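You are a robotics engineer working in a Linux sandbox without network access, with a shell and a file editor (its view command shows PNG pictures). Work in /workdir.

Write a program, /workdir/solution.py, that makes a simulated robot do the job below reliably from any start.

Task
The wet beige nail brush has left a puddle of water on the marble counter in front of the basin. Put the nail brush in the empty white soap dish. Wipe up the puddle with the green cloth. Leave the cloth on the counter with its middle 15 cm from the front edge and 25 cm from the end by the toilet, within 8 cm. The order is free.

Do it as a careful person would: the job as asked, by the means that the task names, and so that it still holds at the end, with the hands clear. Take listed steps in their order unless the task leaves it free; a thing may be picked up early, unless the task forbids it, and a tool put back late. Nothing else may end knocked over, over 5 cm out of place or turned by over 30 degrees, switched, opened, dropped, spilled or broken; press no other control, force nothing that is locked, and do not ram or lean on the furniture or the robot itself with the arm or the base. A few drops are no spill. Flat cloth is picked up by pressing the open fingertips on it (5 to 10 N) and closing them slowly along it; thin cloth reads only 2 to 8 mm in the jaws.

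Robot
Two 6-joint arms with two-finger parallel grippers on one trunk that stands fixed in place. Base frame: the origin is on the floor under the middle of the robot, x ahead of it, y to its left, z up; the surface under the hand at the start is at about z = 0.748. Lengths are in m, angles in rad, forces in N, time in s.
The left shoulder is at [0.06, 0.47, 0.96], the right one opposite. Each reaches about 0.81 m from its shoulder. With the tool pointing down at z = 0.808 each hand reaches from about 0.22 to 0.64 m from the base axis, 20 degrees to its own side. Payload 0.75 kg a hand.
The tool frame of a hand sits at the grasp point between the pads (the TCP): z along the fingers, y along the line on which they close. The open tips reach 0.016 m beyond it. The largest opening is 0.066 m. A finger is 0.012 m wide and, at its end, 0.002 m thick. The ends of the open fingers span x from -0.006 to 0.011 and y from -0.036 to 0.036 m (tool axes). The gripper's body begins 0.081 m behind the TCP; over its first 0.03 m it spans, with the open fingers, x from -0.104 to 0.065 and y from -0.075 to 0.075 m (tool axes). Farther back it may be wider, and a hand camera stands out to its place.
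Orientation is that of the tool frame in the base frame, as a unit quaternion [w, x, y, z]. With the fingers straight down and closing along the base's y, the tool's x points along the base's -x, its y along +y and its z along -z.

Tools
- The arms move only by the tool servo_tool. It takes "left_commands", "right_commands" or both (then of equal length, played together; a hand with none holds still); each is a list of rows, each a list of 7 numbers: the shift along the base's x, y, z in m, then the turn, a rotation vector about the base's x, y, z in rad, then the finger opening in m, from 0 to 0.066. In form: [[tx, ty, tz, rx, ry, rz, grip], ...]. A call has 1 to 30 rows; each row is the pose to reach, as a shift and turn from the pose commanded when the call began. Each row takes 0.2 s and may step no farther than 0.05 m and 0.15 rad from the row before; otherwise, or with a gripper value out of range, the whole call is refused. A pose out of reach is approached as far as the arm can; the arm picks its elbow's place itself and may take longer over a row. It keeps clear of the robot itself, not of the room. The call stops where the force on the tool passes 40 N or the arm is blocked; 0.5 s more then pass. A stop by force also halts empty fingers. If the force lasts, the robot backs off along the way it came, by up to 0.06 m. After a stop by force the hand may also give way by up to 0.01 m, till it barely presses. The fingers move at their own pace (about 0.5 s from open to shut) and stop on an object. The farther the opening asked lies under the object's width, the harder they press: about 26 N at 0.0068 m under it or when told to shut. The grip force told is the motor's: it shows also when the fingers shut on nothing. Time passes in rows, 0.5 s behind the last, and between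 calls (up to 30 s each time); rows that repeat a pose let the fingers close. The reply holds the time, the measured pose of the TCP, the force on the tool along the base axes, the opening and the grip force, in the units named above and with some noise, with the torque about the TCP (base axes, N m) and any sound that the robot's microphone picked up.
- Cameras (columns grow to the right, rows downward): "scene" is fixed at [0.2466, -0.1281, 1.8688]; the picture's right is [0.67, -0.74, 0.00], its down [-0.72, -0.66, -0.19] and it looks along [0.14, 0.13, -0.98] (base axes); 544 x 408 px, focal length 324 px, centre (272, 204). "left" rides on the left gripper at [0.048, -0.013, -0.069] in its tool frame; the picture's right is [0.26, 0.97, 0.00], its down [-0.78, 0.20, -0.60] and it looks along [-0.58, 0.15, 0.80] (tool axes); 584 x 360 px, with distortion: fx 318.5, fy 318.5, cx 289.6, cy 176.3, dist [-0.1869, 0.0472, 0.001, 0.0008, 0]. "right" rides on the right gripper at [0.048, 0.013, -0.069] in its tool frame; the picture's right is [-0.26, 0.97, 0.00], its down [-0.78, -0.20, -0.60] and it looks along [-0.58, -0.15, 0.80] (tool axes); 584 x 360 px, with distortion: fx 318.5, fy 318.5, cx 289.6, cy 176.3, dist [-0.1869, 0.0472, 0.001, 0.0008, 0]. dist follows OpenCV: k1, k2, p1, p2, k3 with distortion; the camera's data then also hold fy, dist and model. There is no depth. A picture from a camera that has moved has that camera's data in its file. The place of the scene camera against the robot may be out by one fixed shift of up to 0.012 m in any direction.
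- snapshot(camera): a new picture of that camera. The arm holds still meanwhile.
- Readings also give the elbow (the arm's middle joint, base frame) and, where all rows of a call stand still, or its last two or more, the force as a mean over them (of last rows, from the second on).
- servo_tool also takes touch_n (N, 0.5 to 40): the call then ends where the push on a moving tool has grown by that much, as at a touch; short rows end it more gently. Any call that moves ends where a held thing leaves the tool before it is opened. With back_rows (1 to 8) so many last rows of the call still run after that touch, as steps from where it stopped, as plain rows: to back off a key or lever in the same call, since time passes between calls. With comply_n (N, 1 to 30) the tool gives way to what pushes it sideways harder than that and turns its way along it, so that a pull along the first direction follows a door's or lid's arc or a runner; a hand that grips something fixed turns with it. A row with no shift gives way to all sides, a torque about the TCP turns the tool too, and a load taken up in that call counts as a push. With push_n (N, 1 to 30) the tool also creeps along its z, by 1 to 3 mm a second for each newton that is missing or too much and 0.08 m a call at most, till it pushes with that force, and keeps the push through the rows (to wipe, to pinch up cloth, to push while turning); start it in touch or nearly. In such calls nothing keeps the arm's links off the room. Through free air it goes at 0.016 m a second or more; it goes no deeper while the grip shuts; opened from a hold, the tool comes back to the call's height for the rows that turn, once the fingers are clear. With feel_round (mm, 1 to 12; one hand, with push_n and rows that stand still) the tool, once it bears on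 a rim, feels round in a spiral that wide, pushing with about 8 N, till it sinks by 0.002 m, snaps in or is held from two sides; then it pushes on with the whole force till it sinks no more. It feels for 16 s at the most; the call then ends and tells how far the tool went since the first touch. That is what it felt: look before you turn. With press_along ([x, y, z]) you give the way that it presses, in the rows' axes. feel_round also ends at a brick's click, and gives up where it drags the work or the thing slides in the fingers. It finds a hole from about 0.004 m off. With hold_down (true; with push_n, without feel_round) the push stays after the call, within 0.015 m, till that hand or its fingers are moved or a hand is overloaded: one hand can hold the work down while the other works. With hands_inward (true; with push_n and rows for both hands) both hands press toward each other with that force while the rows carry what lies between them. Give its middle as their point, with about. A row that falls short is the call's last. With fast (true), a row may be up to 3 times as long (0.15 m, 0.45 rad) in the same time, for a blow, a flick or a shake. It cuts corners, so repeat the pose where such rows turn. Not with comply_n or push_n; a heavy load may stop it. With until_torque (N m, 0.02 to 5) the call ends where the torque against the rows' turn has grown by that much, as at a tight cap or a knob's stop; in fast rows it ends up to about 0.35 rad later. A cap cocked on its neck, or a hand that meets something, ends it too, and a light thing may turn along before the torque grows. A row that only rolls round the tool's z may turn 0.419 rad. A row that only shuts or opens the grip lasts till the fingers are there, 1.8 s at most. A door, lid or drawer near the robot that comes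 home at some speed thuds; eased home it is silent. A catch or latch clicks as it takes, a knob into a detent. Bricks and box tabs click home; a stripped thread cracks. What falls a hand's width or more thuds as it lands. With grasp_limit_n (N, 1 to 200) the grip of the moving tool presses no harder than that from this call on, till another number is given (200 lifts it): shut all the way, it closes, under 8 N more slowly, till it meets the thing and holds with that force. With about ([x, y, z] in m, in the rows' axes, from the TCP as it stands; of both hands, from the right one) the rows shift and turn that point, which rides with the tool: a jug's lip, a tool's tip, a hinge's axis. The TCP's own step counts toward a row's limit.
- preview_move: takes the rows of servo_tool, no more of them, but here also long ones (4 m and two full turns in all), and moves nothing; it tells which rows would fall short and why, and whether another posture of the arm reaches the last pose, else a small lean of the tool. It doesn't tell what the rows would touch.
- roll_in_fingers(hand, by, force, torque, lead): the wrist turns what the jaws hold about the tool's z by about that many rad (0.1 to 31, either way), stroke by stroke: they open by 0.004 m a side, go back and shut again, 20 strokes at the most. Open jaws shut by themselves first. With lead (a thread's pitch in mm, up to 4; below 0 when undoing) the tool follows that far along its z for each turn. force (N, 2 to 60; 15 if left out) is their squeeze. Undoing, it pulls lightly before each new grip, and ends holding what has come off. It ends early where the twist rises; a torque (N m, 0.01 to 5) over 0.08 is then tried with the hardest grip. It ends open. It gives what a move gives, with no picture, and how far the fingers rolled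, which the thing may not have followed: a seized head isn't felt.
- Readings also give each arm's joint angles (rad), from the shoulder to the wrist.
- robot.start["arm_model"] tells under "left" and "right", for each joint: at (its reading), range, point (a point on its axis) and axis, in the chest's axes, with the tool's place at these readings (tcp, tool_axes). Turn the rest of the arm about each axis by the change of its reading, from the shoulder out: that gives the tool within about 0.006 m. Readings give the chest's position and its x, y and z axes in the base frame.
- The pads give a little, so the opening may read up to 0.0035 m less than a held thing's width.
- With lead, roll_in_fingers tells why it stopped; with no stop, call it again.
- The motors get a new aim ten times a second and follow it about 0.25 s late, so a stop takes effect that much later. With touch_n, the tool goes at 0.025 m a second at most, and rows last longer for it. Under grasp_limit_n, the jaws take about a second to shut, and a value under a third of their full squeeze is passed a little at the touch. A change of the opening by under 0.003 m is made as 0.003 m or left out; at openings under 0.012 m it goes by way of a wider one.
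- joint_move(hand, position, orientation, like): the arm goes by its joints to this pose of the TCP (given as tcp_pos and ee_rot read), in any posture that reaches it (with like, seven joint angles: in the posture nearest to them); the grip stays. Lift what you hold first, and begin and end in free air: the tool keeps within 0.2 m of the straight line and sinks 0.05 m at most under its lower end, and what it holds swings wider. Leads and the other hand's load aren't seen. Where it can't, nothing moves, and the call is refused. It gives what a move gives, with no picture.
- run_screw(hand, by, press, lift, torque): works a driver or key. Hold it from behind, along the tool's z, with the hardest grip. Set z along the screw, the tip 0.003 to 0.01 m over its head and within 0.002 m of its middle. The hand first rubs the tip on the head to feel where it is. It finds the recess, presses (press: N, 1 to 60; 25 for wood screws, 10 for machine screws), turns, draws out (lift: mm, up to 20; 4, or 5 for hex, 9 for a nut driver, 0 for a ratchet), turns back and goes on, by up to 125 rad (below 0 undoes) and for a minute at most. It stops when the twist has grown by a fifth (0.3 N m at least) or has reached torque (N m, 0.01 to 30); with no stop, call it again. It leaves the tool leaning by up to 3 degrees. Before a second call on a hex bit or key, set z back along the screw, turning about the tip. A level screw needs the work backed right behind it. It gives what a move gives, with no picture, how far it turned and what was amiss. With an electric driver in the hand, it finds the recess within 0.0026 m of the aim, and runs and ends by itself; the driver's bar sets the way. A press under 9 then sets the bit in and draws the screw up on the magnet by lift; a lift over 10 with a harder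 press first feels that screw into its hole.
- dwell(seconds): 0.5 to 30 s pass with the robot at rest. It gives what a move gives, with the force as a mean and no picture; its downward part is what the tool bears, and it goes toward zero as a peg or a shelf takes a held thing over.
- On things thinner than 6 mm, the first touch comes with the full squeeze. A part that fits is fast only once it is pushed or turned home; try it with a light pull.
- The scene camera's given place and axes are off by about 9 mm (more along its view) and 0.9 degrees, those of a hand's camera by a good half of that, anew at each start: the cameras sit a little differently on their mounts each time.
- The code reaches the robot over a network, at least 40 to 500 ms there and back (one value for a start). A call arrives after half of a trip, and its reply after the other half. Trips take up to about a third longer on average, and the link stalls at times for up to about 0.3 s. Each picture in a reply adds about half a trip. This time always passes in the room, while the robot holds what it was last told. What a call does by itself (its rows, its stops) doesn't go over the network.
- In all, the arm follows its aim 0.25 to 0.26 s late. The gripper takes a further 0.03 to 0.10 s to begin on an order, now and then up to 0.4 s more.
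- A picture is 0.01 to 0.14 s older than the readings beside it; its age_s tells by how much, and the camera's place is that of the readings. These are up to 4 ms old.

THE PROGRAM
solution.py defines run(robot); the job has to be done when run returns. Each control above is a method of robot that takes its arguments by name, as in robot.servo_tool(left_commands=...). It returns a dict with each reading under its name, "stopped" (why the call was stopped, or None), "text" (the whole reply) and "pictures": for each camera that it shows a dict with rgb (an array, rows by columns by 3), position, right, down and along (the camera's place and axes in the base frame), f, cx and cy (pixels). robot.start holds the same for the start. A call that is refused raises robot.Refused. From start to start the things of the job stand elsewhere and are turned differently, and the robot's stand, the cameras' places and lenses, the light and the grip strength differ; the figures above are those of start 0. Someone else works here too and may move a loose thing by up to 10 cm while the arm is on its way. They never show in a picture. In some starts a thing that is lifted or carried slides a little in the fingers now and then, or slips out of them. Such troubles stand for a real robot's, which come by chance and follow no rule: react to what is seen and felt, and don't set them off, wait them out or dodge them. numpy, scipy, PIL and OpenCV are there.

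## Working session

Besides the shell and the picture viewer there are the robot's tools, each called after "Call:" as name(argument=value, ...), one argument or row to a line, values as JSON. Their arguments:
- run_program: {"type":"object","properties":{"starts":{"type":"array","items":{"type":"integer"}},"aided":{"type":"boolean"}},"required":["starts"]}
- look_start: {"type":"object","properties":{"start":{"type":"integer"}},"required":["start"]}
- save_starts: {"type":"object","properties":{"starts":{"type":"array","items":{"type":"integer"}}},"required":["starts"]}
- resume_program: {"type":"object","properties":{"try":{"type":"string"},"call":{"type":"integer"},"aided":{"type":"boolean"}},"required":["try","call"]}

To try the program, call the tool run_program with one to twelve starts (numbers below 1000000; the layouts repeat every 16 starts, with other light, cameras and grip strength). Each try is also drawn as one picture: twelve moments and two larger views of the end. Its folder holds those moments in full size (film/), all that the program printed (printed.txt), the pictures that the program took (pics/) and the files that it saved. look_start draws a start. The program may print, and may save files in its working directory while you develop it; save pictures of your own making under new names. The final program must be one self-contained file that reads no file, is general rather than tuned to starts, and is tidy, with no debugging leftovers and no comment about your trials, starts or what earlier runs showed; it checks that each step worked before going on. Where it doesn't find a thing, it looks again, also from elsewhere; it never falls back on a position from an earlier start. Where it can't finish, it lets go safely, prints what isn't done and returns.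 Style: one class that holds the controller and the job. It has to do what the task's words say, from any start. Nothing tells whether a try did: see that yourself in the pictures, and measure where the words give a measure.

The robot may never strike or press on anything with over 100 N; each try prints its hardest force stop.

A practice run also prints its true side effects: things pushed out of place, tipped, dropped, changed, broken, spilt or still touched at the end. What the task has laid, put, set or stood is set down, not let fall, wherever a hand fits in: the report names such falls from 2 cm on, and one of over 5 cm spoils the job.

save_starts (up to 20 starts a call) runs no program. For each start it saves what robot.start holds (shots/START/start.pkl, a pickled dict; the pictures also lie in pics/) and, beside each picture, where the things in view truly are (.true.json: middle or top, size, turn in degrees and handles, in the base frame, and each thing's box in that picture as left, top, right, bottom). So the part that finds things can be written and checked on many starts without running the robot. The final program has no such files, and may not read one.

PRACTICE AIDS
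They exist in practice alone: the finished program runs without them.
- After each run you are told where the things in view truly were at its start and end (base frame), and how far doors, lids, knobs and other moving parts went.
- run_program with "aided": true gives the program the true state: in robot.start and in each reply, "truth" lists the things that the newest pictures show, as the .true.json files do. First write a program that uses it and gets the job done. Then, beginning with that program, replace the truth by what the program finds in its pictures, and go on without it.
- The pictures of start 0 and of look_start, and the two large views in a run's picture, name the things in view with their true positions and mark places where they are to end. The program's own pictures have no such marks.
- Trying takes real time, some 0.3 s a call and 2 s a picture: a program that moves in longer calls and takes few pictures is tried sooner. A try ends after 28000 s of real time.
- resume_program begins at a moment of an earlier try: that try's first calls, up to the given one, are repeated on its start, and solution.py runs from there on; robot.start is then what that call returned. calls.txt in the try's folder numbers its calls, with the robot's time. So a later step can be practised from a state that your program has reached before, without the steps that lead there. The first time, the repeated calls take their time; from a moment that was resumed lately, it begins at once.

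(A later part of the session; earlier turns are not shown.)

View /workdir/tmp/v.png

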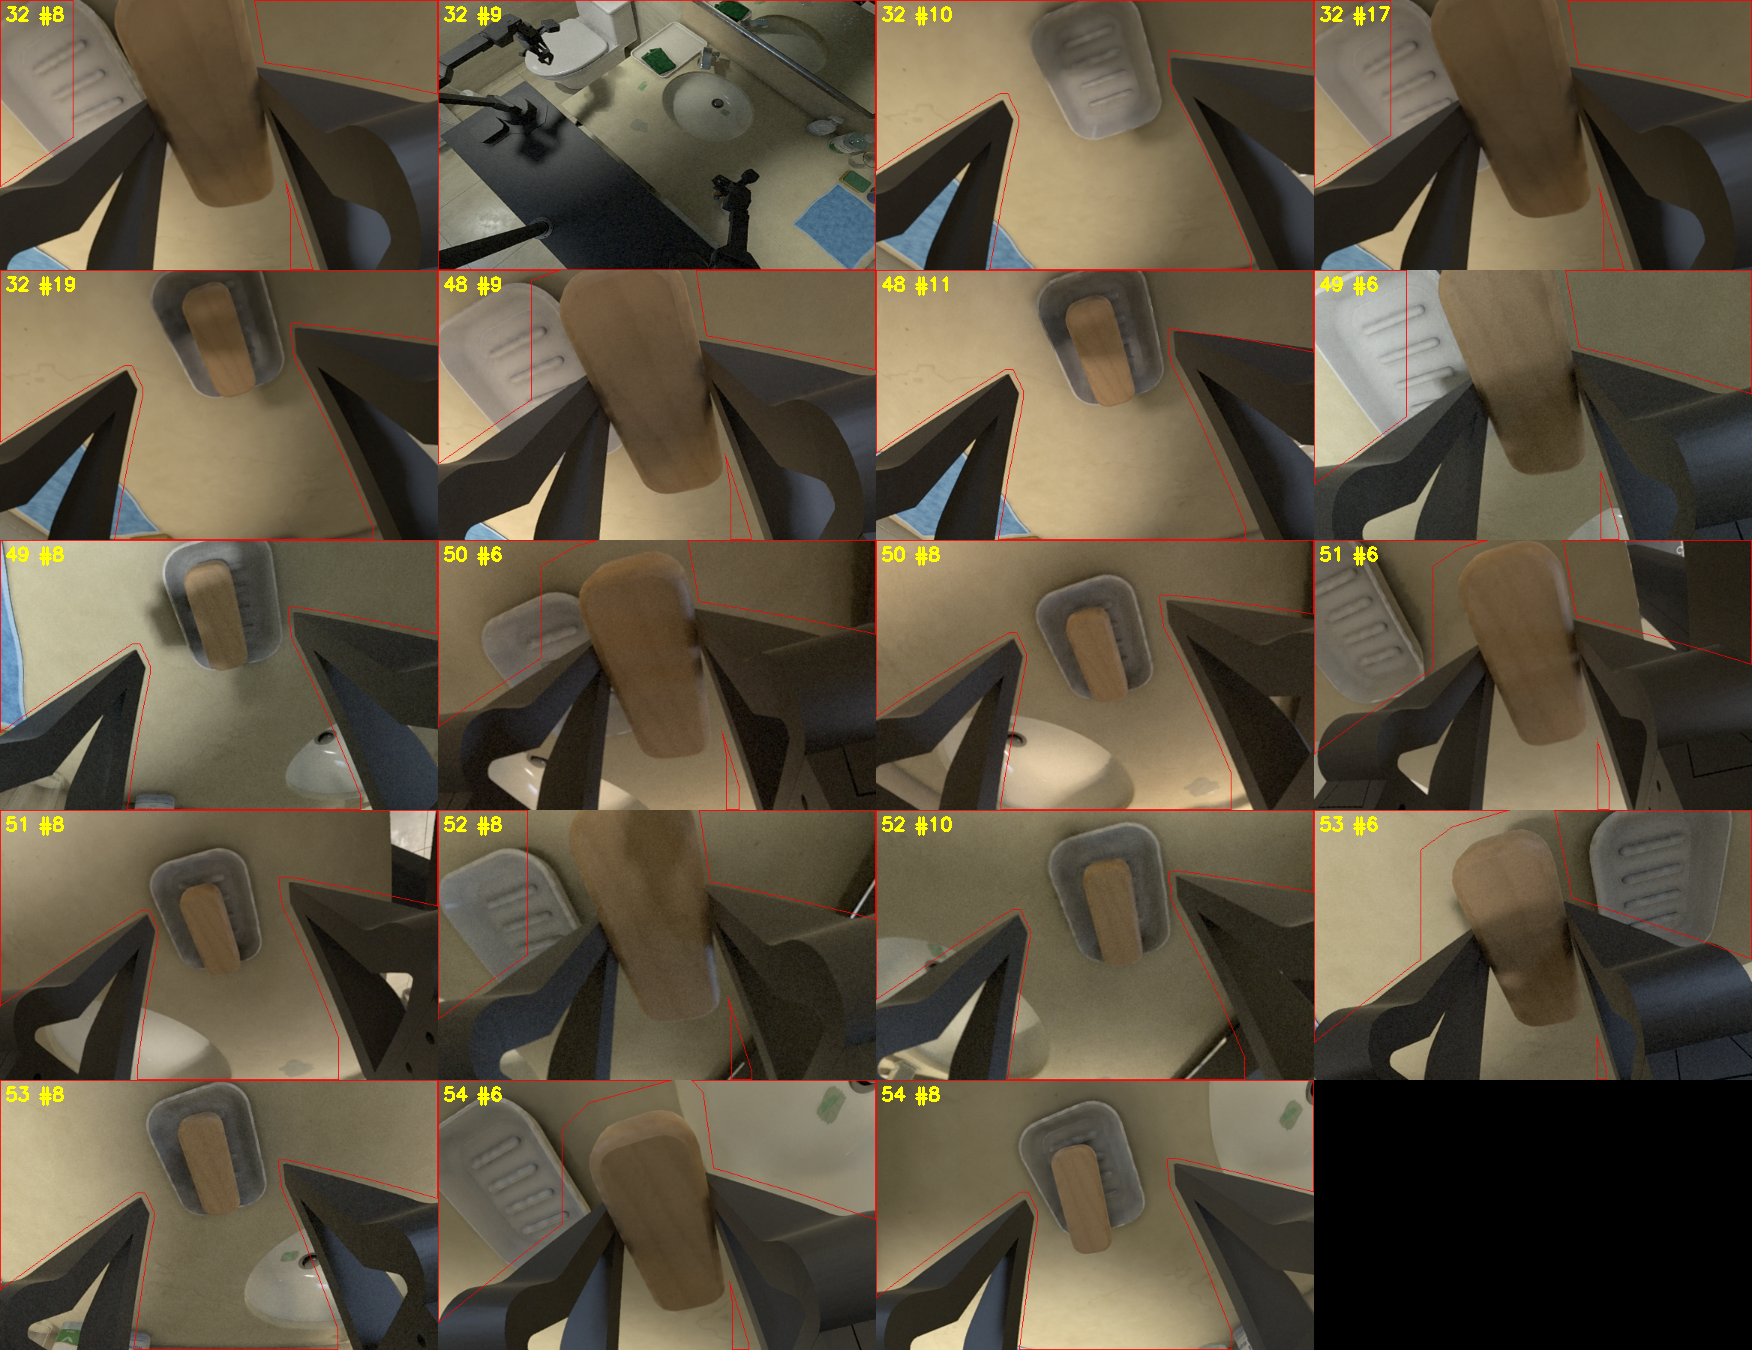

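```bash
cd /workdir && wc -l core.py && sed -n 1,420p core.py
```

```text
713 core.py
"""Puts the nail brush in the soap dish, wipes up the puddle and leaves the cloth at its place.

A tool pose is a position and (yaw, pitch, roll): all zero is straight down and closing along y,
and a positive pitch points the fingers forward. A thing's pose is (x, y, yaw); a box is
(least x, greatest x, least y, greatest y). All is in the base frame unless it says otherwise.
"""
from itertools import product

import cv2
import numpy as np
from scipy.spatial.transform import Rotation

UP = np.array([0.0, 0.0, 1.0])
COUNTER_Z = 0.748
WORK_AREA = (0.19, 0.62, -0.62, 0.35)
CLOTH_AREA = (0.17, 0.82, -0.40, 0.62)
STRIP_DEPTH = 0.27                    # of the counter in front of the basin
FROM_FRONT, FROM_END = 0.15, 0.25     # where the cloth is to end

# Outlines: size, corner radius, height over the counter, the tint that sets them off from it,
# and how clearly the part in sight has to show.
BRUSH = dict(length=0.095, width=0.036, corner=0.012, height=0.030, tint="red", clarity=0.38)
DISH = dict(length=0.125, width=0.090, corner=0.024, height=0.022, tint="blue", clarity=0.6)
DISH_FLOOR = 0.009
CARRY_Z = COUNTER_Z + 0.075           # the held brush just clears the dish's rim
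CLOTH_CARRY_Z = COUNTER_Z + 0.135     # the hanging cloth clears the tray's rim

HANDS = ("left", "right")
SHOULDER = {"left": np.array([0.06, 0.47, 0.96]), "right": np.array([0.06, -0.47, 0.96])}
PARK = {"left": (0.30, 0.52, 1.0), "right": (0.30, -0.64, 1.0)}
STAND_X, STAND_Z = 0.187, 0.830       # front and top of the robot's stand, with a margin
OPEN = 0.066
# In tool axes: points on the gripper's hull, the outline of the open +y finger as the hand's
# camera sees it, and the places that this camera may have against its nominal one.
HULL = np.array([(x * (0.010 + 0.3 * back), y * (0.040 + 0.38 * back), -back)
                 for x, y, back in product((-1, 1), (-1, 1), np.linspace(-0.016, 0.081, 25))]
                + list(product((-0.104, 0.075), (-0.04, 0.04), (-0.07,))))
FINGER = np.array([[0.0152, 0.0499, -0.014], [0.0107, 0.0326, 0.016],
                   [-0.0001, 0.0330, 0.016], [-0.0092, 0.0350, -0.014]])
MOUNT_SHIFTS = np.array(list(product(np.arange(-0.015, 0.0151, 0.001), repeat=3)))


# ---------------------------------------------------------------- geometry

def wrap(angle, period=2 * np.pi):
    return (angle + period / 2) % period - period / 2


def level_axes(yaw):
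    return Rotation.from_euler("z", yaw).as_matrix()


def tool_axes(yaw, pitch, roll):
    return Rotation.from_euler("ZYX", [yaw, -pitch, roll]).as_matrix() * [-1, 1, -1]


def bearing(hand, point):
    return np.arctan2(point[1] - SHOULDER[hand][1], point[0] - SHOULDER[hand][0])


def apart(a, b):
    return np.hypot(a[0] - b[0], a[1] - b[1])


def around(point, radius):
    return point[0] - radius, point[0] + radius, point[1] - radius, point[1] + radius


def fits(hand, position, angles):
    """Whether the wrist is within easy reach and the gripper clear of the robot's stand."""
    axes = tool_axes(*angles)
    stretch = np.linalg.norm(position - 0.2 * axes[:, 2] - SHOULDER[hand])
    hull = position + HULL @ axes.T
    return 0.16 < stretch < 0.572 and np.all((hull[:, 0] > STAND_X) | (hull[:, 2] > STAND_Z))


def outline(thing, count=36):
    """Evenly spaced points on a thing's outline and their outward normals, in its own axes."""
    half = np.array([thing["length"], thing["width"]]) / 2 - thing["corner"]
    turn = (np.arange(65) + 0.5) * np.pi / 32
    ring = np.stack([np.cos(turn), np.sin(turn)], -1)
    ring = np.sign(ring) * half + thing["corner"] * ring
    way = np.r_[0, np.cumsum(np.linalg.norm(np.diff(ring, axis=0), axis=1))]
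    at = np.linspace(0, way[-1], count, endpoint=False)
    points = np.stack([np.interp(at, way, ring[:, i]) for i in (0, 1)], -1)
    normals = points - np.clip(points, -half, half)
    return points, normals / np.linalg.norm(normals, axis=1, keepdims=True)


def lies_in(brush, dish, slack=0.0):
    along, across = np.abs((brush[:2] - dish[:2]) @ level_axes(dish[2])[:2, :2])
    swing = BRUSH["length"] / 2 * abs(np.sin(brush[2] - dish[2]))
    return along < 0.009 + slack and across + swing < 0.018 + slack


# ---------------------------------------------------------------- pictures

def project(picture, points):
    offset = points - picture["position"]
    depth = np.maximum(offset @ picture["along"], 1e-3)
    x, y = (np.clip(offset @ picture[axis] / depth, -1.6, 1.6) for axis in ("right", "down"))
    k1, k2, p1, p2, k3 = picture.get("dist", (0, 0, 0, 0, 0))
    r2 = x * x + y * y
    gain = 1 + r2 * (k1 + r2 * (k2 + r2 * k3))
    u = x * gain + 2 * p1 * x * y + p2 * (r2 + 2 * x * x)
    v = y * gain + 2 * p2 * x * y + p1 * (r2 + 2 * y * y)
    return np.stack([picture["cx"] + picture["f"] * u,
                     picture["cy"] + picture.get("fy", picture["f"]) * v], -1).astype(np.float32)


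def sample(image, pixels):
    return cv2.remap(image, pixels, None, cv2.INTER_LINEAR, borderMode=cv2.BORDER_CONSTANT)


def finger_outline(side, gap, stretch=1.0):
    corners = FINGER.copy()
    corners[[0, 3]] = corners[[1, 2]] + stretch * (corners[[0, 3]] - corners[[1, 2]])
    corners[:, 1] = side * (corners[:, 1] - (OPEN - gap) / 2)
    return np.concatenate([np.linspace(a, b, 8, endpoint=False) for a, b in zip(corners, corners[1:])])


def mount_votes(picture, tcp, axes):
    """For each of MOUNT_SHIFTS, how well the open fingers' outline then meets their dark edges."""
    light = np.log(cv2.GaussianBlur(picture["rgb"].astype(np.float32).mean(2), (0, 0), 1.2) + 8)
    votes = 0
    for side in (-1, 1):
        points = tcp + finger_outline(side, OPEN) @ axes.T
        along = np.gradient(project(picture, points), axis=0)
        outward = along[:, ::-1] * np.float32([-side, side]) / np.linalg.norm(along, axis=1, keepdims=True)
        pixels = project(picture, points - (MOUNT_SHIFTS @ axes.T)[:, None])
        step = sample(light, pixels + 2.5 * outward) - sample(light, pixels - 2.5 * outward)
        votes = votes + np.tanh(step / 0.5).mean(1)
    return votes


def free_view(picture, tcp, axes, gap, load):
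    """1 where a hand's picture shows neither the fingers nor their load (corners, tool axes), else 0."""
    hidden = np.zeros(picture["rgb"].shape[:2], np.uint8)
    for side in (-1, 1):
        edge = project(picture, tcp + finger_outline(side, gap, 2.2) @ axes.T)
        far = picture["cx"] + side * 900
        cv2.fillPoly(hidden, [np.int32([[far, edge[0, 1]], *edge, [edge[-1, 0], 900], [far, 900]])], 1)
    if load is not None:
        corners = project(picture, tcp + load @ axes.T)
        cv2.fillPoly(hidden, [cv2.convexHull(np.int32([*corners, *corners + [0, 900]]))], 1)
    return np.float32(1 - cv2.dilate(hidden, np.ones((11, 11))))


def plan_view(picture, z, box, cell, blur):
    """The picture laid on a level plane (rows along x): tints and light as logarithms, NaN where unseen."""
    x, y = np.meshgrid(np.arange(box[0], box[1], cell), np.arange(box[2], box[3], cell), indexing="ij")
    pixels = project(picture, np.stack([x, y, np.full_like(x, z)], -1))
    seen = sample(picture["free"], pixels) > 0.99
    rgb = sample(cv2.GaussianBlur(picture["rgb"].astype(np.float32), (0, 0), 0.7), pixels) * seen[..., None]
    weight = np.where(seen, cv2.GaussianBlur(np.float32(seen), (0, 0), blur / cell), np.nan)
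    r, g, b = np.log(cv2.GaussianBlur(rgb, (0, 0), blur / cell) / weight[..., None] + 4).transpose(2, 0, 1)
    return dict(x=x, y=y, cell=cell, seen=seen, red=r - g, blue=b - (r + g) / 2, light=(r + g + b) / 3)


def match(picture, thing, box, yaws, cell, raised=0.0):
    """The best pose of a thing's outline in box, and the shares of it that show and that are in sight."""
    pad = int((thing["length"] / 2 + 0.015) / cell) + 2
    wider = np.add(box, pad * cell * np.array([-1, 1, -1, 1]))
    view = plan_view(picture, COUNTER_Z + thing["height"] + raised, wider, cell, 0.8 * cell)
    tint = view[thing["tint"]]
    rows, columns = np.subtract(tint.shape, 2 * pad)
    points, normals = outline(thing)
    found = []
    for yaw in yaws:
        inner, outer = (np.rint((points + reach * normals) @ level_axes(yaw)[:2, :2].T / cell).astype(int) + pad
                        for reach in (-0.002 - cell, 0.002 + cell))
        steps = np.array([tint[a:a + rows, b:b + columns] - tint[c:c + rows, d:d + columns]
                          for (a, b), (c, d) in zip(inner, outer)])
        shown, sight = np.nan_to_num(np.tanh(steps / 0.12)).mean(0), np.isfinite(steps).mean(0)
        merit = cv2.GaussianBlur(shown - 0.4 * sight, (0, 0), 1.0)
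        i, j = np.unravel_index(np.argmax(merit), merit.shape)
        pose = np.array([view["x"][i + pad, 0], view["y"][0, j + pad], yaw])
        found.append((merit[i, j], pose, shown[i, j], sight[i, j]))
    return max(found, key=lambda entry: entry[0])[1:]


def locate(picture, thing, box, raised=0.0, least=0.33):
    """The pose of the brush or the dish, or None unless the least share of its outline shows."""
    pose, _, _ = match(picture, thing, box, np.radians(np.arange(0, 180, 10)), 0.003, raised)
    yaws = pose[2] + np.radians(np.arange(-9, 10, 1.5))
    pose, shown, sight = match(picture, thing, around(pose, 0.008), yaws, 0.001, raised)
    return pose if shown > max(least, thing["clarity"] * sight) else None


def patches(view, mask, least_area):
    """The (x, y) points of each connected patch of mask that lies wholly in the view, the largest first."""
    count, labels = cv2.connectedComponents(np.uint8(mask))
    cut = set(labels[[0, -1]].ravel()) | set(labels[:, [0, -1]].ravel())
    found = [np.c_[view["x"][labels == n], view["y"][labels == n]] for n in range(1, count) if n not in cut]
    return sorted((p for p in found if len(p) * view["cell"] ** 2 > least_area), key=len, reverse=True)


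def is_cloth(view):
    return (view["red"] < -0.55) & (view["blue"] < 0.3)


def locate_cloth(picture, box):
    view = plan_view(picture, COUNTER_Z + 0.02, box, 0.002, 0.002)
    found = patches(view, is_cloth(view), 0.002)
    return found[0].mean(0) if found else None


def wetness(view, dish):
    """How much bluer each cell is than the dry marble is there in that light; NaN on other things."""
    covered = is_cloth(view) | ~view["seen"]
    if dish is not None:
        covered |= apart((view["x"], view["y"]), dish) < 0.085
    covered = cv2.dilate(np.uint8(covered), np.ones((13, 13))) > 0
    tint, light = np.where(covered, np.nan, view["blue"] - 1.5 * view["red"]), view["light"]
    if covered.mean() > 0.9:
        return tint * np.nan
    x, y = view["x"] - view["x"].mean(), view["y"] - view["y"].mean()
    terms = np.stack([np.ones_like(x), x, y, x * x, x * y, y * y, light, light * x, light * y], -1)
    dry = ~covered
    for used in terms[..., :6], terms, terms, terms:
        rest = tint - used @ np.linalg.lstsq(used[dry], tint[dry], rcond=None)[0]
        dry = np.abs(rest) < 3.7 * np.median(np.abs(rest[dry])) + 0.005
    return rest


def locate_puddle(picture, box, dish):
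    view = plan_view(picture, COUNTER_Z, box, 0.002, 0.004)
    found = patches(view, wetness(view, dish) > 0.09, 0.001)
    return found[0] if found else None


def locate_drops(picture, box, dish):
    view = plan_view(picture, COUNTER_Z, box, 0.001, 0.002)
    found = patches(view, wetness(view, dish) > 0.08, 0.00004)
    return np.concatenate(found) if found else None


def first_peak(places, strengths, least):
    above = np.flatnonzero(strengths > least)
    return places[above[0] + np.argmax(strengths[above[0]:above[0] + 8])] if above.size else np.nan


def lower_quartile(values, least_count):
    """Of each column; zero where too few of its cells were seen."""
    return np.nanpercentile(np.where(np.isfinite(values).sum(0) < least_count, 0, values), 25, axis=0)


def locate_corner(picture):
    """x of the counter's front edge and y of its left end: the first long, sharp lines from within."""
    view = plan_view(picture, COUNTER_Z, (0.22, 0.54, 0.30, 0.72), 0.002, 0.0015)
    colour = np.stack([view["light"], 2 * view["blue"], 2 * view["red"]], -1)
    colour = np.mean([colour[i:i - 8:4] for i in range(8)], axis=0)
    sharp = np.linalg.norm(colour[:, 8:-4] - colour[:, 4:-8] - (colour[:, 12:] - colour[:, :-12]) / 3, axis=-1)
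    lines = [[np.roll(row, round(slant * (i - len(sharp) / 2))) for i, row in enumerate(sharp)]
             for slant in np.linspace(-0.24, 0.24, 9)]
    strength = np.max([lower_quartile(np.array(line), 12) for line in lines], axis=0)
    end = first_peak(view["y"][0, 6:-6], strength, 0.065)
    if np.isnan(end):
        return np.nan, np.nan
    view = plan_view(picture, COUNTER_Z, (0.10, 0.32, end - 0.22, end - 0.015), 0.002, 0.002)
    blue = view["blue"][::-1].T
    return first_peak(view["x"][::-1, 0][3:-3], lower_quartile(blue[:, 6:] - blue[:, :-6], 30), 0.045), end


class Job:
    """The arms' controller and the job. A step that can't be finished raises RuntimeError."""

    def __init__(self, robot):
        self.robot = robot
        self.reading = robot.start
        self.grip = dict.fromkeys(HANDS, OPEN)
        self.load = dict.fromkeys(HANDS)
        self.votes = {hand: mount_votes(robot.start["pictures"][hand], self.tcp(hand), self.axes(hand))
                      for hand in HANDS}
        self.dish = None
        self.corner = None

    # ------------------------------------------------------------ readings and looks

    def tcp(self, hand):
        return np.array(self.reading[hand + "_tcp_pos"])

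    def axes(self, hand):
        return Rotation.from_quat(np.roll(self.reading[hand + "_ee_rot"], -1)).as_matrix()

    def angles(self, hand):
        """The yaw is counted from the arm's bearing, as the wrist's last joint turns."""
        yaw, pitch, roll = Rotation.from_matrix(self.axes(hand) * [-1, 1, -1]).as_euler("ZYX")
        toward = bearing(hand, self.tcp(hand))
        return np.array([toward + wrap(yaw - toward), -pitch, roll])

    def gap(self, hand):
        return self.reading[hand + "_finger_gap"]

    def look(self, camera):
        """A new picture; a hand's is set right by the fingers that show in it."""
        picture = dict(self.robot.snapshot(camera=camera)["pictures"][camera])
        if camera == "scene":
            return dict(picture, free=np.ones(picture["rgb"].shape[:2], np.float32))
        tcp, axes = self.tcp(camera), self.axes(camera)
        if self.gap(camera) > OPEN - 0.002:
            self.votes[camera] += mount_votes(picture, tcp, axes)
        picture["position"] = picture["position"] + axes @ MOUNT_SHIFTS[np.argmax(self.votes[camera])]
        return dict(picture, free=free_view(picture, tcp, axes, self.gap(camera), self.load[camera]))

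    def look_at(self, hand, place, yaw=None, height=0.11):
        """A picture from the hand over a place, leaning as little as its reach allows."""
        point = np.array([place[0], place[1], COUNTER_Z + 0.03])
        for pitch in np.arange(0, 0.75, 0.05):
            angles = (bearing(hand, point) if yaw is None else yaw, pitch, 0)
            position = point + tool_axes(*angles) @ [0.45 * height, 0, -height]
            if fits(hand, position, angles):
                break
        self.travel(hand, position, angles)
        return self.look(hand)

    def search(self, name, find):
        """What find makes of the scene picture, else of the hands' pictures along the counter."""
        self.park()
        found = find(self.look("scene"))
        for y, x in product((-0.05, -0.25, -0.45, 0.15, 0.35), (0.32, 0.55)):
            if found is not None:
                break
            hand = "left" if y > 0 else "right"
            self.park("right" if y > 0 else "left")
            found = find(self.look_at(hand, (x, y), height=0.2))
        if found is None:
            raise RuntimeError(f"the {name} wasn't found")
        return found

    # ------------------------------------------------------------ moves

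    def servo(self, hand, rows, **options):
        """Plays rows; False if they were stopped."""
        commands = {hand + "_commands": np.array(rows, float).tolist()}
        self.reading = self.robot.servo_tool(**commands, **options)
        return not self.reading["stopped"]

    def move(self, hand, position, angles=None, step=0.04, tolerance=0.012, tries=3, **options):
        """Goes straight to a pose, making up for what the soft joints fall short; False if stopped."""
        angles = self.angles(hand) if angles is None else np.array(angles)
        corrections = 0
        while corrections < tries:
            start, back = self.angles(hand), self.axes(hand).T
            shift, turn = position - self.tcp(hand), angles - start
            if corrections and np.linalg.norm(shift) < tolerance and np.abs(turn).max() < 0.05:
                break
            if np.hypot(*shift[:2]) > 0.05:     # a long move frees the height that friction holds back
                shift[2] += np.clip(0.001 * self.reading[hand + "_ft_force"][2], -0.01, 0.01)
            count = int(max(np.linalg.norm(shift) / step, np.abs(turn).sum() / 0.14)) + 1
            rows = [[*share * shift, *Rotation.from_matrix(tool_axes(*start + share * turn) @ back).as_rotvec(),
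                     self.grip[hand]] for share in np.arange(1, min(count, 20) + 1) / count]
            if not self.servo(hand, rows, **options):
                return False
            corrections += 1 if count <= 20 else 0.25
        return True

    def rise(self, hand, z):
        if self.tcp(hand)[2] < z - 0.008:
            self.move(hand, np.r_[self.tcp(hand)[:2], z], step=0.02, tolerance=0.008)

    def travel(self, hand, position, angles, **options):
        """Goes to a pose through free air, first rising clear of what stands on the counter."""
        self.rise(hand, min(position[2], COUNTER_Z + 0.11))
        return self.move(hand, np.array(position), angles, **options)

    def park(self, *hands):
        for hand in hands or HANDS:
            if np.linalg.norm(self.tcp(hand) - PARK[hand]) > 0.05:
                self.travel(hand, PARK[hand], (0, 0, 0), tolerance=0.04)

    def set_grip(self, hand, opening):
        self.grip[hand] = opening
        self.servo(hand, [[0, 0, 0, 0, 0, 0, opening]])

    def let_go(self, hand):
        """Opens the hand a little where it is, draws it up and opens it fully."""
        if self.grip[hand] == OPEN:
            return
        self.load[hand] = None
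        self.set_grip(hand, min(self.gap(hand) + 0.018, OPEN) if self.gap(hand) > 0.025 else 0.04)
        self.rise(hand, self.tcp(hand)[2] + 0.04)
        self.set_grip(hand, OPEN)

    def press_down(self, hand, force=7):
        """Sinks till the hand bears on something; False if it found nothing or was stopped."""
        for _ in range(4):
            before = self.tcp(hand)[2]
            rows = [[0, 0, 0, 0, 0, 0, self.grip[hand]]] * 10
            if not self.servo(hand, rows, push_n=force, press_along=[0, 0, -1]):
                return False
            if before - self.tcp(hand)[2] < 0.004:
                return True
        return False

    def tool_pose(self, hand, centre, yaw, level=0.0, slides=(0, 0.008, -0.008, 0.016, -0.016, 0.024, -0.024)):
        """The pose that closes across yaw at centre, or slid along it, and is nearest to the pitch level."""
        toward, now = bearing(hand, centre), self.angles(hand)[0]
        headings = toward + wrap(yaw - toward, np.pi) + np.array([-np.pi, 0, np.pi])
        options = product(headings[np.abs(headings - toward) < 2.4], np.arange(-0.3, 0.51, 0.05),
                          np.arange(-0.25, 0.26, 0.05), slides)

        def cost(option):
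            heading, pitch, roll, slide = option
            return (abs(pitch - level) + 2.5 * abs(roll) + 12 * abs(slide)
                    + 0.1 * abs(heading - toward) + 0.05 * abs(heading - now))

        for *angles, slide in sorted(options, key=cost):
            position = centre + slide * level_axes(angles[0])[:, 0]
            if fits(hand, position, angles):
                return position, angles
        return None

    def miss(self, hand, position, angles):
        """How far the hand is from a pose: along its heading, across it, in height and in yaw."""
        return np.abs([*(position - self.tcp(hand)) @ level_axes(angles[0]), angles[0] - self.angles(hand)[0]])

    # ------------------------------------------------------------ the brush

    def raised(self, brush):
```

```bash
cd /workdir && sed -n 420,1100p core.py
```

```text
    def raised(self, brush):
        return DISH_FLOOR if apart(brush, self.dish) < 0.045 else 0.0

    def brush_point(self, brush):
        return np.array([brush[0], brush[1], COUNTER_Z + BRUSH["height"] + self.raised(brush)])

    def holds_brush(self, hand):
        return 0.025 < self.gap(hand) < 0.05

    def find_brush_and_dish(self):
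        self.dish = self.search("soap dish", lambda picture: locate(picture, DISH, WORK_AREA))
        return self.search("nail brush", lambda picture: locate(picture, BRUSH, WORK_AREA))

    def take_brush(self, hand, brush):
        """Steers the hand onto the brush, looking after every move, and lifts it.

        Returns the hand's pitch and its place along the brush, or None if it has no hold.
        """
        from_afar = True
        for _ in range(14):
            pose = self.tool_pose(hand, self.brush_point(brush), brush[2])
            if pose is None:
                return None
            position, angles = pose
            along, across, height, turn = self.miss(hand, position, angles)
            slack = 1.7 if height < 0.02 else 1.0
            if from_afar:
                self.travel(hand, position + tool_axes(*angles) @ [0.05, 0, -0.11], angles, tolerance=0.025)
            elif along > 0.01 * slack or across > 0.007 * slack or turn > 0.1 * slack:
                self.travel(hand, position + 0.04 * UP, angles, step=0.02, tolerance=0.006)
            elif self.tcp(hand)[2] > position[2] + 0.004:
                self.move(hand, np.r_[self.tcp(hand)[:2], position[2]], step=0.008, tolerance=0.003, touch_n=22)
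            else:
                return self.lift_brush(hand, brush)
            seen = locate(self.look(hand), BRUSH, around(brush, 0.11), self.raised(brush))
            if seen is None and from_afar:
                return None
            from_afar = seen is None or apart(seen, brush) > 0.04
            brush = brush if seen is None else seen
        return None

    def lift_brush(self, hand, brush):
        self.set_grip(hand, 0.0)
        yaw, pitch, _ = self.angles(hand)
        slide, _, above = (self.tcp(hand) - self.brush_point(brush)) @ level_axes(yaw)
        corners = np.array(list(product((-0.05, 0.05), (-0.019, 0.019), (-BRUSH["height"], 0.004))))
        self.load[hand] = (corners - [slide, 0, above]) @ tool_axes(0, pitch, 0)
        if self.holds_brush(hand):
            self.rise(hand, CARRY_Z)
        if self.holds_brush(hand):
            return dict(brush=brush, pitch=pitch, slide=slide, above=above)
        self.let_go(hand)
        return None

    def carry(self, hand, position, angles, **options):
        """Takes the brush along low over the counter; False if it is no longer held."""
        self.rise(hand, CARRY_Z)
        self.move(hand, np.r_[position[:2], CARRY_Z], angles, step=0.025, **options)
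        return self.holds_brush(hand)

    def pose_to_lay(self, hand, hold, place):
        centre = self.brush_point(place) + hold["above"] * UP
        pose = self.tool_pose(hand, centre, place[2], hold["pitch"], [hold["slide"]])
        if pose is None:
            raise RuntimeError("the place for the nail brush is out of reach")
        return pose

    def hover(self, hand, hold, place):
        """Brings the brush over a place, ready to be lowered; False if it is no longer held."""
        position, angles = self.pose_to_lay(hand, hold, place)
        if self.carry(hand, position, angles):
            self.move(hand, position + 0.022 * UP, angles, step=0.01, tolerance=0.003, tries=4)
        return self.holds_brush(hand)

    def lay_brush(self, hand, hold, place):
        if self.hover(hand, hold, place):
            self.press_down(hand)
        self.let_go(hand)

    def side_view(self, hand, position, angles):
        """A place beside position from which most of the dish's rim shows past the held brush."""
        picture = self.look(hand)
        rim = outline(DISH)[0] @ level_axes(self.dish[2])[:, :2].T + [*self.dish[:2], COUNTER_Z + DISH["height"]]

        def merit(place):
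            points = self.tcp(hand) + (rim - place) @ tool_axes(*angles) @ self.axes(hand).T
            in_sight = sample(picture["free"], project(picture, points[None])).mean()
            return in_sight - apart(place, position) - 0.3 * apart(place, self.tcp(hand))

        places = (np.array([position[0] + dx, position[1] + dy, CARRY_Z])
                  for dx, dy in product(np.arange(-0.1, 0.101, 0.02), repeat=2))
        return max((p for p in places if p[0] > STAND_X + 0.06 and fits(hand, p, angles)), key=merit, default=position)

    def dish_from_beside(self, hand):
        """The dish as the loaded hand sees it, else as the scene camera does, or None."""
        seen = locate(self.look(hand), DISH, around(self.dish, 0.11), least=0.2)
        if seen is None or apart(seen, self.dish) > 0.035:
            scene = locate(self.look("scene"), DISH, WORK_AREA)
            return seen if scene is None else scene
        # The hand's yaw reads a few degrees off, which swings all that it sees about it.
        swing = level_axes(np.clip(wrap(self.dish[2] - seen[2], np.pi), -0.12, 0.12))[:2, :2]
        return np.r_[self.tcp(hand)[:2] + swing @ (seen[:2] - self.tcp(hand)[:2]), seen[2]]

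    def put_in_dish(self, hand, hold):
        """Finds the dish from beside it, checks its long sides from over it and lowers the brush."""
        for _ in range(4):
            position, angles = self.pose_to_lay(hand, hold, self.dish)
            if not self.carry(hand, self.side_view(hand, position, angles), angles, tolerance=0.008):
                return self.let_go(hand)
            seen = self.dish_from_beside(hand)
            if seen is None:
                break
            if apart(seen, self.dish) > 0.035:
                self.dish = seen
                continue
            if not self.hover(hand, hold, seen):
                return self.let_go(hand)
            _, shown, sight = match(self.look(hand), DISH, around(seen, 0.008), seen[2] + np.radians([-4, 0, 4]), 0.001)
            if sight < 0.1 or shown > 0.35 * sight:
                self.press_down(hand)
                return self.let_go(hand)
        return self.lay_brush(hand, hold, self.free_place())

    def free_place(self):
        """A place for the brush that both hands reach, away from the dish."""
        places = np.array([(0.27, 0.02, 0), (0.37, -0.02, 0), (0.29, -0.08, 0)])
        return max(places, key=lambda place: apart(place, self.dish))

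    def settle_brush(self, hand):
        """Whether the brush lies well in the dish, after shifting it there if it rests on the side."""
        for attempt in range(3):
            _, (yaw, _, _) = self.tool_pose(hand, self.brush_point(self.dish) + 0.1 * UP, self.dish[2])
            picture = self.look_at(hand, self.dish, yaw)
            dish = locate(picture, DISH, around(self.dish, 0.05))
            brush = locate(picture, BRUSH, around(self.dish, 0.05), DISH_FLOOR)
            if dish is None or brush is None:
                return False
            if lies_in(brush, dish):
                return True
            hold = self.take_brush(hand, brush) if attempt < 2 else None
            if hold is None:
                return False
            self.lay_brush(hand, hold, hold["brush"] + dish - brush)
        return False

    def stow_brush(self):
        """The right hand puts the brush in the dish; the left first brings it over if it lies too far."""
        for _ in range(8):
            brush = self.find_brush_and_dish()
            if apart(brush, self.dish) > 0.03:
                hand = "right" if self.tool_pose("right", self.brush_point(brush), brush[2]) else "left"
                hold = self.take_brush(hand, brush)
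                if hold is None:
                    continue
                if hand == "left":
                    self.lay_brush(hand, hold, self.free_place())
                    continue
                self.put_in_dish(hand, hold)
            if self.settle_brush("right"):
                return
        raise RuntimeError("the nail brush wouldn't go in the dish")

    # ------------------------------------------------------------ the cloth and the puddle

    def holds_cloth(self):
        return self.grip["left"] == 0 and self.gap("left") > 0.0015

    def find_cloth(self):
        return self.search("green cloth", lambda picture: locate_cloth(picture, CLOTH_AREA))

    def measure_counter(self):
        """Finds the corner by the toilet as the median of what at least three views show."""
        self.park()
        corners = [locate_corner(self.look("scene"))]
        for place, yaw in ((0.35, 0.43), 2.0), ((0.32, 0.42), 2.4), ((0.33, 0.48), 2.2), ((0.33, 0.38), 2.2):
            corners.append(locate_corner(self.look_at("left", place, yaw, height=0.18)))
            if np.isfinite(corners).sum(0).min() >= 3:
                break
        if np.isnan(corners).all(0).any():
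            raise RuntimeError("the counter's edges weren't found")
        self.corner = np.nanmedian(corners, axis=0)

    def pinch(self, cloth):
        """Presses the open fingertips on the cloth and closes them along it; False if that caught too little."""
        point = np.r_[cloth, COUNTER_Z + 0.02]
        pose = self.tool_pose("left", point, bearing("left", point), slides=(0, -0.012, -0.024))
        if pose is None:
            raise RuntimeError("the green cloth is out of reach")
        self.travel("left", pose[0] + 0.055 * UP, pose[1], tolerance=0.008)
        under = plan_view(self.look("left"), point[2], around(self.tcp("left"), 0.02), 0.002, 0.002)
        if is_cloth(under).sum() < 0.6 * under["seen"].sum():
            return False
        self.press_down("left", 8)
        self.grip["left"] = 0.0
        openings = np.r_[np.linspace(OPEN, 0, 13)[1:], 0, 0, 0]
        self.servo("left", [[0, 0, 0, 0, 0, 0, opening] for opening in openings], push_n=8, press_along=[0, 0, -1])
        return self.gap("left") > 0.003

    def take_cloth(self):
        for _ in range(5):
            self.let_go("left")
            cloth = self.find_cloth()
            cloth = locate_cloth(self.look_at("left", cloth, height=0.16), around(cloth, 0.2))
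            if cloth is not None and self.pinch(cloth):
                self.rise("left", CLOTH_CARRY_Z)
                if self.holds_cloth():
                    return
        raise RuntimeError("the green cloth couldn't be picked up")

    def rub(self, places):
        """Draws the pressed cloth through places, first bringing it down at the first; False if it is lost."""
        if self.tcp("left")[2] > COUNTER_Z + 0.075:
            for z in CLOTH_CARRY_Z, COUNTER_Z + 0.065:
                if self.holds_cloth():
                    self.move("left", np.r_[places[0], z], (0, 0, 0), step=0.025)
            if self.holds_cloth():
                self.press_down("left")
        for place in places:
            shift = place - self.tcp("left")[:2]
            count = min(int(np.linalg.norm(shift) / 0.015) + 1, 30)
            if self.holds_cloth() and count > 1:
                rows = [[*shift * i / count, 0, 0, 0, 0, 0] for i in range(1, count + 1)]
                self.servo("left", rows, push_n=5, press_along=[0, 0, -1])
        return self.holds_cloth()

    def strokes(self, water):
        """To and fro along the counter in lanes over the water, short of the dish, and then aside."""
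        low, high = water.min(0), water.max(0)
        middle, half = (low[0] + high[0]) / 2, max((high[0] - low[0]) / 2 - 0.01, 0.012)
        left, right = high[1] + 0.055, low[1] - 0.055
        if self.dish is not None and abs(self.dish[0] - middle) < 0.17:
            right = max(right, self.dish[1] + 0.15)
        near, far = max(middle - half, STAND_X + 0.08), middle + half
        return np.array([(middle, left), (middle, right), (far, right), (far, left), (near, left), (near, right),
                         (middle, right), (middle, max(left, self.corner[1] - 0.15))])

    def wipe_up(self):
        front, end = self.corner
        strip = (front + 0.04, front + STRIP_DEPTH, -0.3, end - 0.03)
        water = puddle = self.search("puddle", lambda picture: locate_puddle(picture, strip, self.dish))
        for _ in range(5):
            if not self.holds_cloth():
                self.take_cloth()
            self.park("right")
            if self.rub(self.strokes(water)):
                picture = self.look_at("right", puddle.mean(0), height=0.15)
                water = locate_drops(picture, around(puddle.mean(0), 0.1), self.dish)
                if water is None:
                    return
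        raise RuntimeError("some water is left")

    def leave_cloth(self):
        goal = self.corner + [FROM_FRONT, -FROM_END]
        self.park("right")
        for attempt in range(4):
            if self.holds_cloth():
                self.rub([goal])
            self.let_go("left")
            off = apart(self.find_cloth(), goal)
            if off < (0.045 if attempt < 3 else 0.065):
                return
            if attempt < 3:
                self.take_cloth()
        raise RuntimeError(f"the cloth lies {off:.2f} m from its place")

    # ------------------------------------------------------------ the job

    def put_down_all(self):
        for hand in HANDS:
            if self.grip[hand] == 0 and self.gap(hand) > 0.0015:
                self.press_down(hand)
            self.let_go(hand)

    def attempt(self, step, aim):
        """Runs a step; where it fails, says what isn't done and why."""
        try:
            step()
            return True
        except (RuntimeError, self.robot.Refused) as trouble:
            print(f"Not done: {aim} ({trouble}).")
            return False

    def run(self):
        if not self.attempt(self.stow_brush, "the nail brush in the soap dish"):
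            self.put_down_all()
        if self.attempt(self.measure_counter, "the puddle wiped up and the cloth laid at its place"):
            self.attempt(self.wipe_up, "the puddle wiped up")
            self.attempt(self.leave_cloth, "the cloth laid at its place")
        self.put_down_all()
        self.park()


def run(robot):
    Job(robot).run()
```

```bash
cd /workdir && cat devtail.py main_brush.py main_all.py; cat tmp/sumb.py tmp/show.sh tmp/mv.py; cat tmp/lib.py tmp/data.py
```

```text
# ================================================================ development logging
import pickle as _pickle, time as _time
_out = open('out.txt', 'w')
_log = []
def say(*a): print(*a, file=_out, flush=True)
def _r(a, n=3): return np.round(np.asarray(a, float), n).tolist()
class Proxy:
    def __init__(s, robot):
        s.r = robot; s.start = robot.start; s.Refused = robot.Refused; s.T = {}; s.last = robot.start; s.take(robot.start); s.n = 0
    def take(s, r):
        s.T.update({t['name']: t for t in r.get('truth', []) if 'centre' in t})
    def who(s):
        import sys
        f = sys._getframe(2); names = []
        while f and len(names) < 4:
            if 'self' in f.f_locals and isinstance(f.f_locals['self'], Job) and f.f_code.co_name not in ('servo', 'look'): names.append(f.f_code.co_name)
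            f = f.f_back
        return '<'.join(names[:3])
    def servo_tool(s, **k):
        t0 = _time.time(); r = s.r.servo_tool(**k); s.last = r; s.take(r); s.n += 1
        h = 'left' if 'left_commands' in k else 'right'; rows = k[h + '_commands']
        y, p, ro = Rotation.from_matrix(Rotation.from_quat(np.roll(r[h + '_ee_rot'], -1)).as_matrix() * [-1, 1, -1]).as_euler('ZYX', degrees=True)
        t = {t['name']: t for t in r.get('truth', []) if 'centre' in t}; b = ''
        if 'nail brush' in t and 0.025 < r[h + '_finger_gap'] < 0.05:
            b = 'inhand %s tilt %s' % (_r((np.array(t['nail brush']['centre']) - r[h + '_tcp_pos']) @ level_axes(np.radians(y)) * 1000, 0), t['nail brush']['tilt'])
        say('%3d %5.1f %s n%-2d d%s -> %s %s F%s gap %.4f %s %s %s [%s] %.0fs' % (s.n, r['time'], h[0], len(rows), _r(rows[-1][:3]), _r(r[h + '_tcp_pos'], 4), [int(y), int(-p), int(ro)], _r(r[h + '_ft_force'], 0), r[h + '_finger_gap'], b,
            (r['stopped'] or '')[:110], 'REACH' if 'out of reach' in r['text'] or 'fell short' in r['text'] else '', s.who(), _time.time() - t0))
        if r.get('sound'): say('      sound', r['sound'])
        return r
    def snapshot(s, **k):
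        r = s.r.snapshot(**k); s.take(r); s.n += 1
        say('%3d snap %s #%d [%s]' % (s.n, k['camera'], len(_log), s.who()), [(n[:5], t['centre'], t.get('yaw'), t.get('tilt')) for n, t in s.T.items() if any(u['name'] == n for u in r.get('truth', []))])
        return r
    def __getattr__(s, n): return getattr(s.r, n)
_look = Job.look
def _look2(self, camera):
    p = _look(self, camera); q = dict(p); q['free'] = np.uint8(p['free'])
    _log.append((camera, q, {k: v for k, v in self.reading.items() if k not in ('pictures', 'text')}, dict(self.robot.T), self.robot.who())); return p
Job.look = _look2
_match = match
def match(picture, thing, box, yaws, cell, raised=0.0):
    r = _match(picture, thing, box, yaws, cell, raised)
    if cell < 0.002: say('      %s %s %d shown %.2f sight %.2f' % ('brush' if thing is BRUSH else 'dish', _r(r[0][:2]), np.degrees(wrap(r[0][2], np.pi)), r[1], r[2]))
    return r
def _wrap(name):
    f = globals()[name]
    def g(*a, **k):
        r = f(*a, **k)
        say('      %s ->' % name, None if r is None else (_r(r) if np.size(r) < 5 else ('n', len(r), _r(np.min(r, 0)), _r(np.max(r, 0)))))
        return r
    globals()[name] = g
for _n in ('locate_cloth', 'locate_puddle', 'locate_corner', 'lies_in', 'locate_drops'):
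    if _n in globals(): _wrap(_n)
def run(robot):
    p = Proxy(robot)
    try:
        MAIN(p)
    except Exception:
        import traceback; say(traceback.format_exc()); print(traceback.format_exc()[-300:])
    finally:
        _pickle.dump(_log, open('log.pkl', 'wb'))
def MAIN(p):
    j = Job(p); j.stow_brush(); say('DONE')
def MAIN(p):
    j = Job(p); j.run(); say('corner', j.corner); say('DONE')
# summary of brush runs
import sys,glob,pickle,re,numpy as np
for d in sorted(sum([glob.glob(f'/workdir/runs/{a}_*') for a in sys.argv[1:]],[])):
    t=open(d+'/out.txt').read(); log=pickle.load(open(d+'/log.pkl','rb')); T=log[-1][3]; T0=log[0][3]
    b,s=T['nail brush'],T.get('soap dish'); o=''
    if s:
        a=np.radians(s['yaw']); e=np.subtract(b['centre'],s['centre'])[:2]
        o='along %3.0f across %3.0f yaw %3.0f z %.3f tilt %s'%(1000*e@[np.cos(a),np.sin(a)],1000*e@[-np.sin(a),np.cos(a)],(b['yaw']-s['yaw']+90)%180-90,b['centre'][2],b['tilt'])
        if 'soap dish' in T0: o+=' dishmoved %.0f'%(1000*np.linalg.norm(np.subtract(s['centre'],T0['soap dish']['centre'])))
    print(d.split('/')[-1],o,'grips',t.count('set_grip<lift_brush'),'surveys',t.count('snap scene'),'stops',re.findall(r'hand\): (.{22})',t),'REACH'*t.count('REACH'),'DONE' if t.strip().endswith('DONE') else 'FAIL', 't',log[-1][2]['time'])
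#!/bin/bash
# compact view of a log
sed -E "s/, /,/g; s/_look2<//; s/stopped in row ([0-9]+) \([a-z]+ hand\): (.{30})[^[]*/STOP\1 \2 /; s/\('(top v|tap |white|pop-u|blue )[^)]*\),?//g; s/ +/ /g" "$1/out.txt" | cut -c1-${2:-175}
# montage of logged looks: mv.py FILTER RUN...   (FILTER: substring of the caller chain, or comma list of indices)
from lib import *
import sys
ims=[]
for d in sys.argv[2:]:
    for i,(c,p,last,T,who) in enumerate(pickle.load(open(d+'/log.pkl','rb'))):
        f=sys.argv[1]
        if (str(i) in f.split(',')) if f[0].isdigit() else any(who.replace('_look2<','').startswith(g) for g in f.split(',')):
            im=gam(p['rgb'],0.7).copy()
            cs,_=cv2.findContours(p['free'],cv2.RETR_LIST,cv2.CHAIN_APPROX_SIMPLE); cv2.drawContours(im,cs,-1,(255,0,0),1)
            ims.append(label(cv2.resize(im,(438,270)),d.split('start')[-1]+' #%d'%i))
save('v.png',grid(ims,4))
import cv2, numpy as np, json, pickle
def gam(im,g=0.6): return (255*(im/255.)**g).astype(np.uint8)
def project(p,P):
    d=P-np.asarray(p['position'])
    z=d@np.asarray(p['along']); x=d@np.asarray(p['right'])/z; y=d@np.asarray(p['down'])/z
    ok=z>0.01
    if 'dist' in p:
        k1,k2,p1,p2,k3=p['dist']; r2=x*x+y*y
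        ok&=r2<2.2
        g=1+k1*r2+k2*r2**2+k3*r2**3
        x,y=x*g+2*p1*x*y+p2*(r2+2*x*x), y*g+p1*(r2+2*y*y)+2*p2*x*y
    u=p['cx']+p['f']*x; v=p['cy']+p.get('fy',p['f'])*y
    return np.where(ok,u,-10),np.where(ok,v,-10)
def top(p,z=0.748,xr=(0.1,0.9),yr=(-0.65,0.6),res=0.002):
    xs=np.arange(xr[1],xr[0],-res); ys=np.arange(yr[1],yr[0],-res)
    X,Y=np.meshgrid(xs,ys,indexing='ij')
    u,v=project(p,np.stack([X,Y,np.full_like(X,z)],-1))
    return cv2.remap(p['rgb'],u.astype(np.float32),v.astype(np.float32),cv2.INTER_CUBIC)
def load(s): return pickle.load(open(f'/workdir/shots/{s}/start.pkl','rb'))
def truth(s): return json.load(open(f'/workdir/shots/{s}/pics/000_scene.true.json'))['things']
def loadpic(path):
    p=json.load(open(path.replace('.png','.json')))
    p={k:(np.array(v) if isinstance(v,list) else v) for k,v in p.items()}
    p['rgb']=cv2.imread(path)[:,:,::-1].copy()
    return p
def save(n,im): cv2.imwrite(n,np.ascontiguousarray(im[:,:,::-1]) if im.ndim==3 else im)
def grid(ims,n):
    ims=list(ims)
    while len(ims)%n: ims.append(np.zeros_like(ims[0]))
    return np.vstack([np.hstack(ims[i:i+n]) for i in range(0,len(ims),n)])
def label(im,t):
    im=np.ascontiguousarray(im); cv2.putText(im,str(t),(5,20),0,0.6,(255,255,0),2); return im
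from lib import *
import glob
FRONT={0:.2,1:.2,2:.15,3:.2,4:.15,5:.15,6:.15,7:.15,8:.2,9:.2,10:.2,11:.15,12:.2,13:.15,14:.15,15:.15}
END={s:.5 for s in range(16)}; END.update({0:.45,9:.45,10:.55,14:.55})
def logs(pat=('../runs/006_*','../runs/008_*')):
    for d in sorted(sum([glob.glob(p) for p in pat],[])):
        log=pickle.load(open(d+'/log.pkl','rb'))
        if isinstance(log,tuple): log=log[1]
        yield int(d.split('start')[-1]),log
def pics(tag,**k):
    for s,log in logs(**k):
        for e in log:
            if e[-1]==tag: yield s,dict(e[1]['pictures'][e[0]]),e[2]
```

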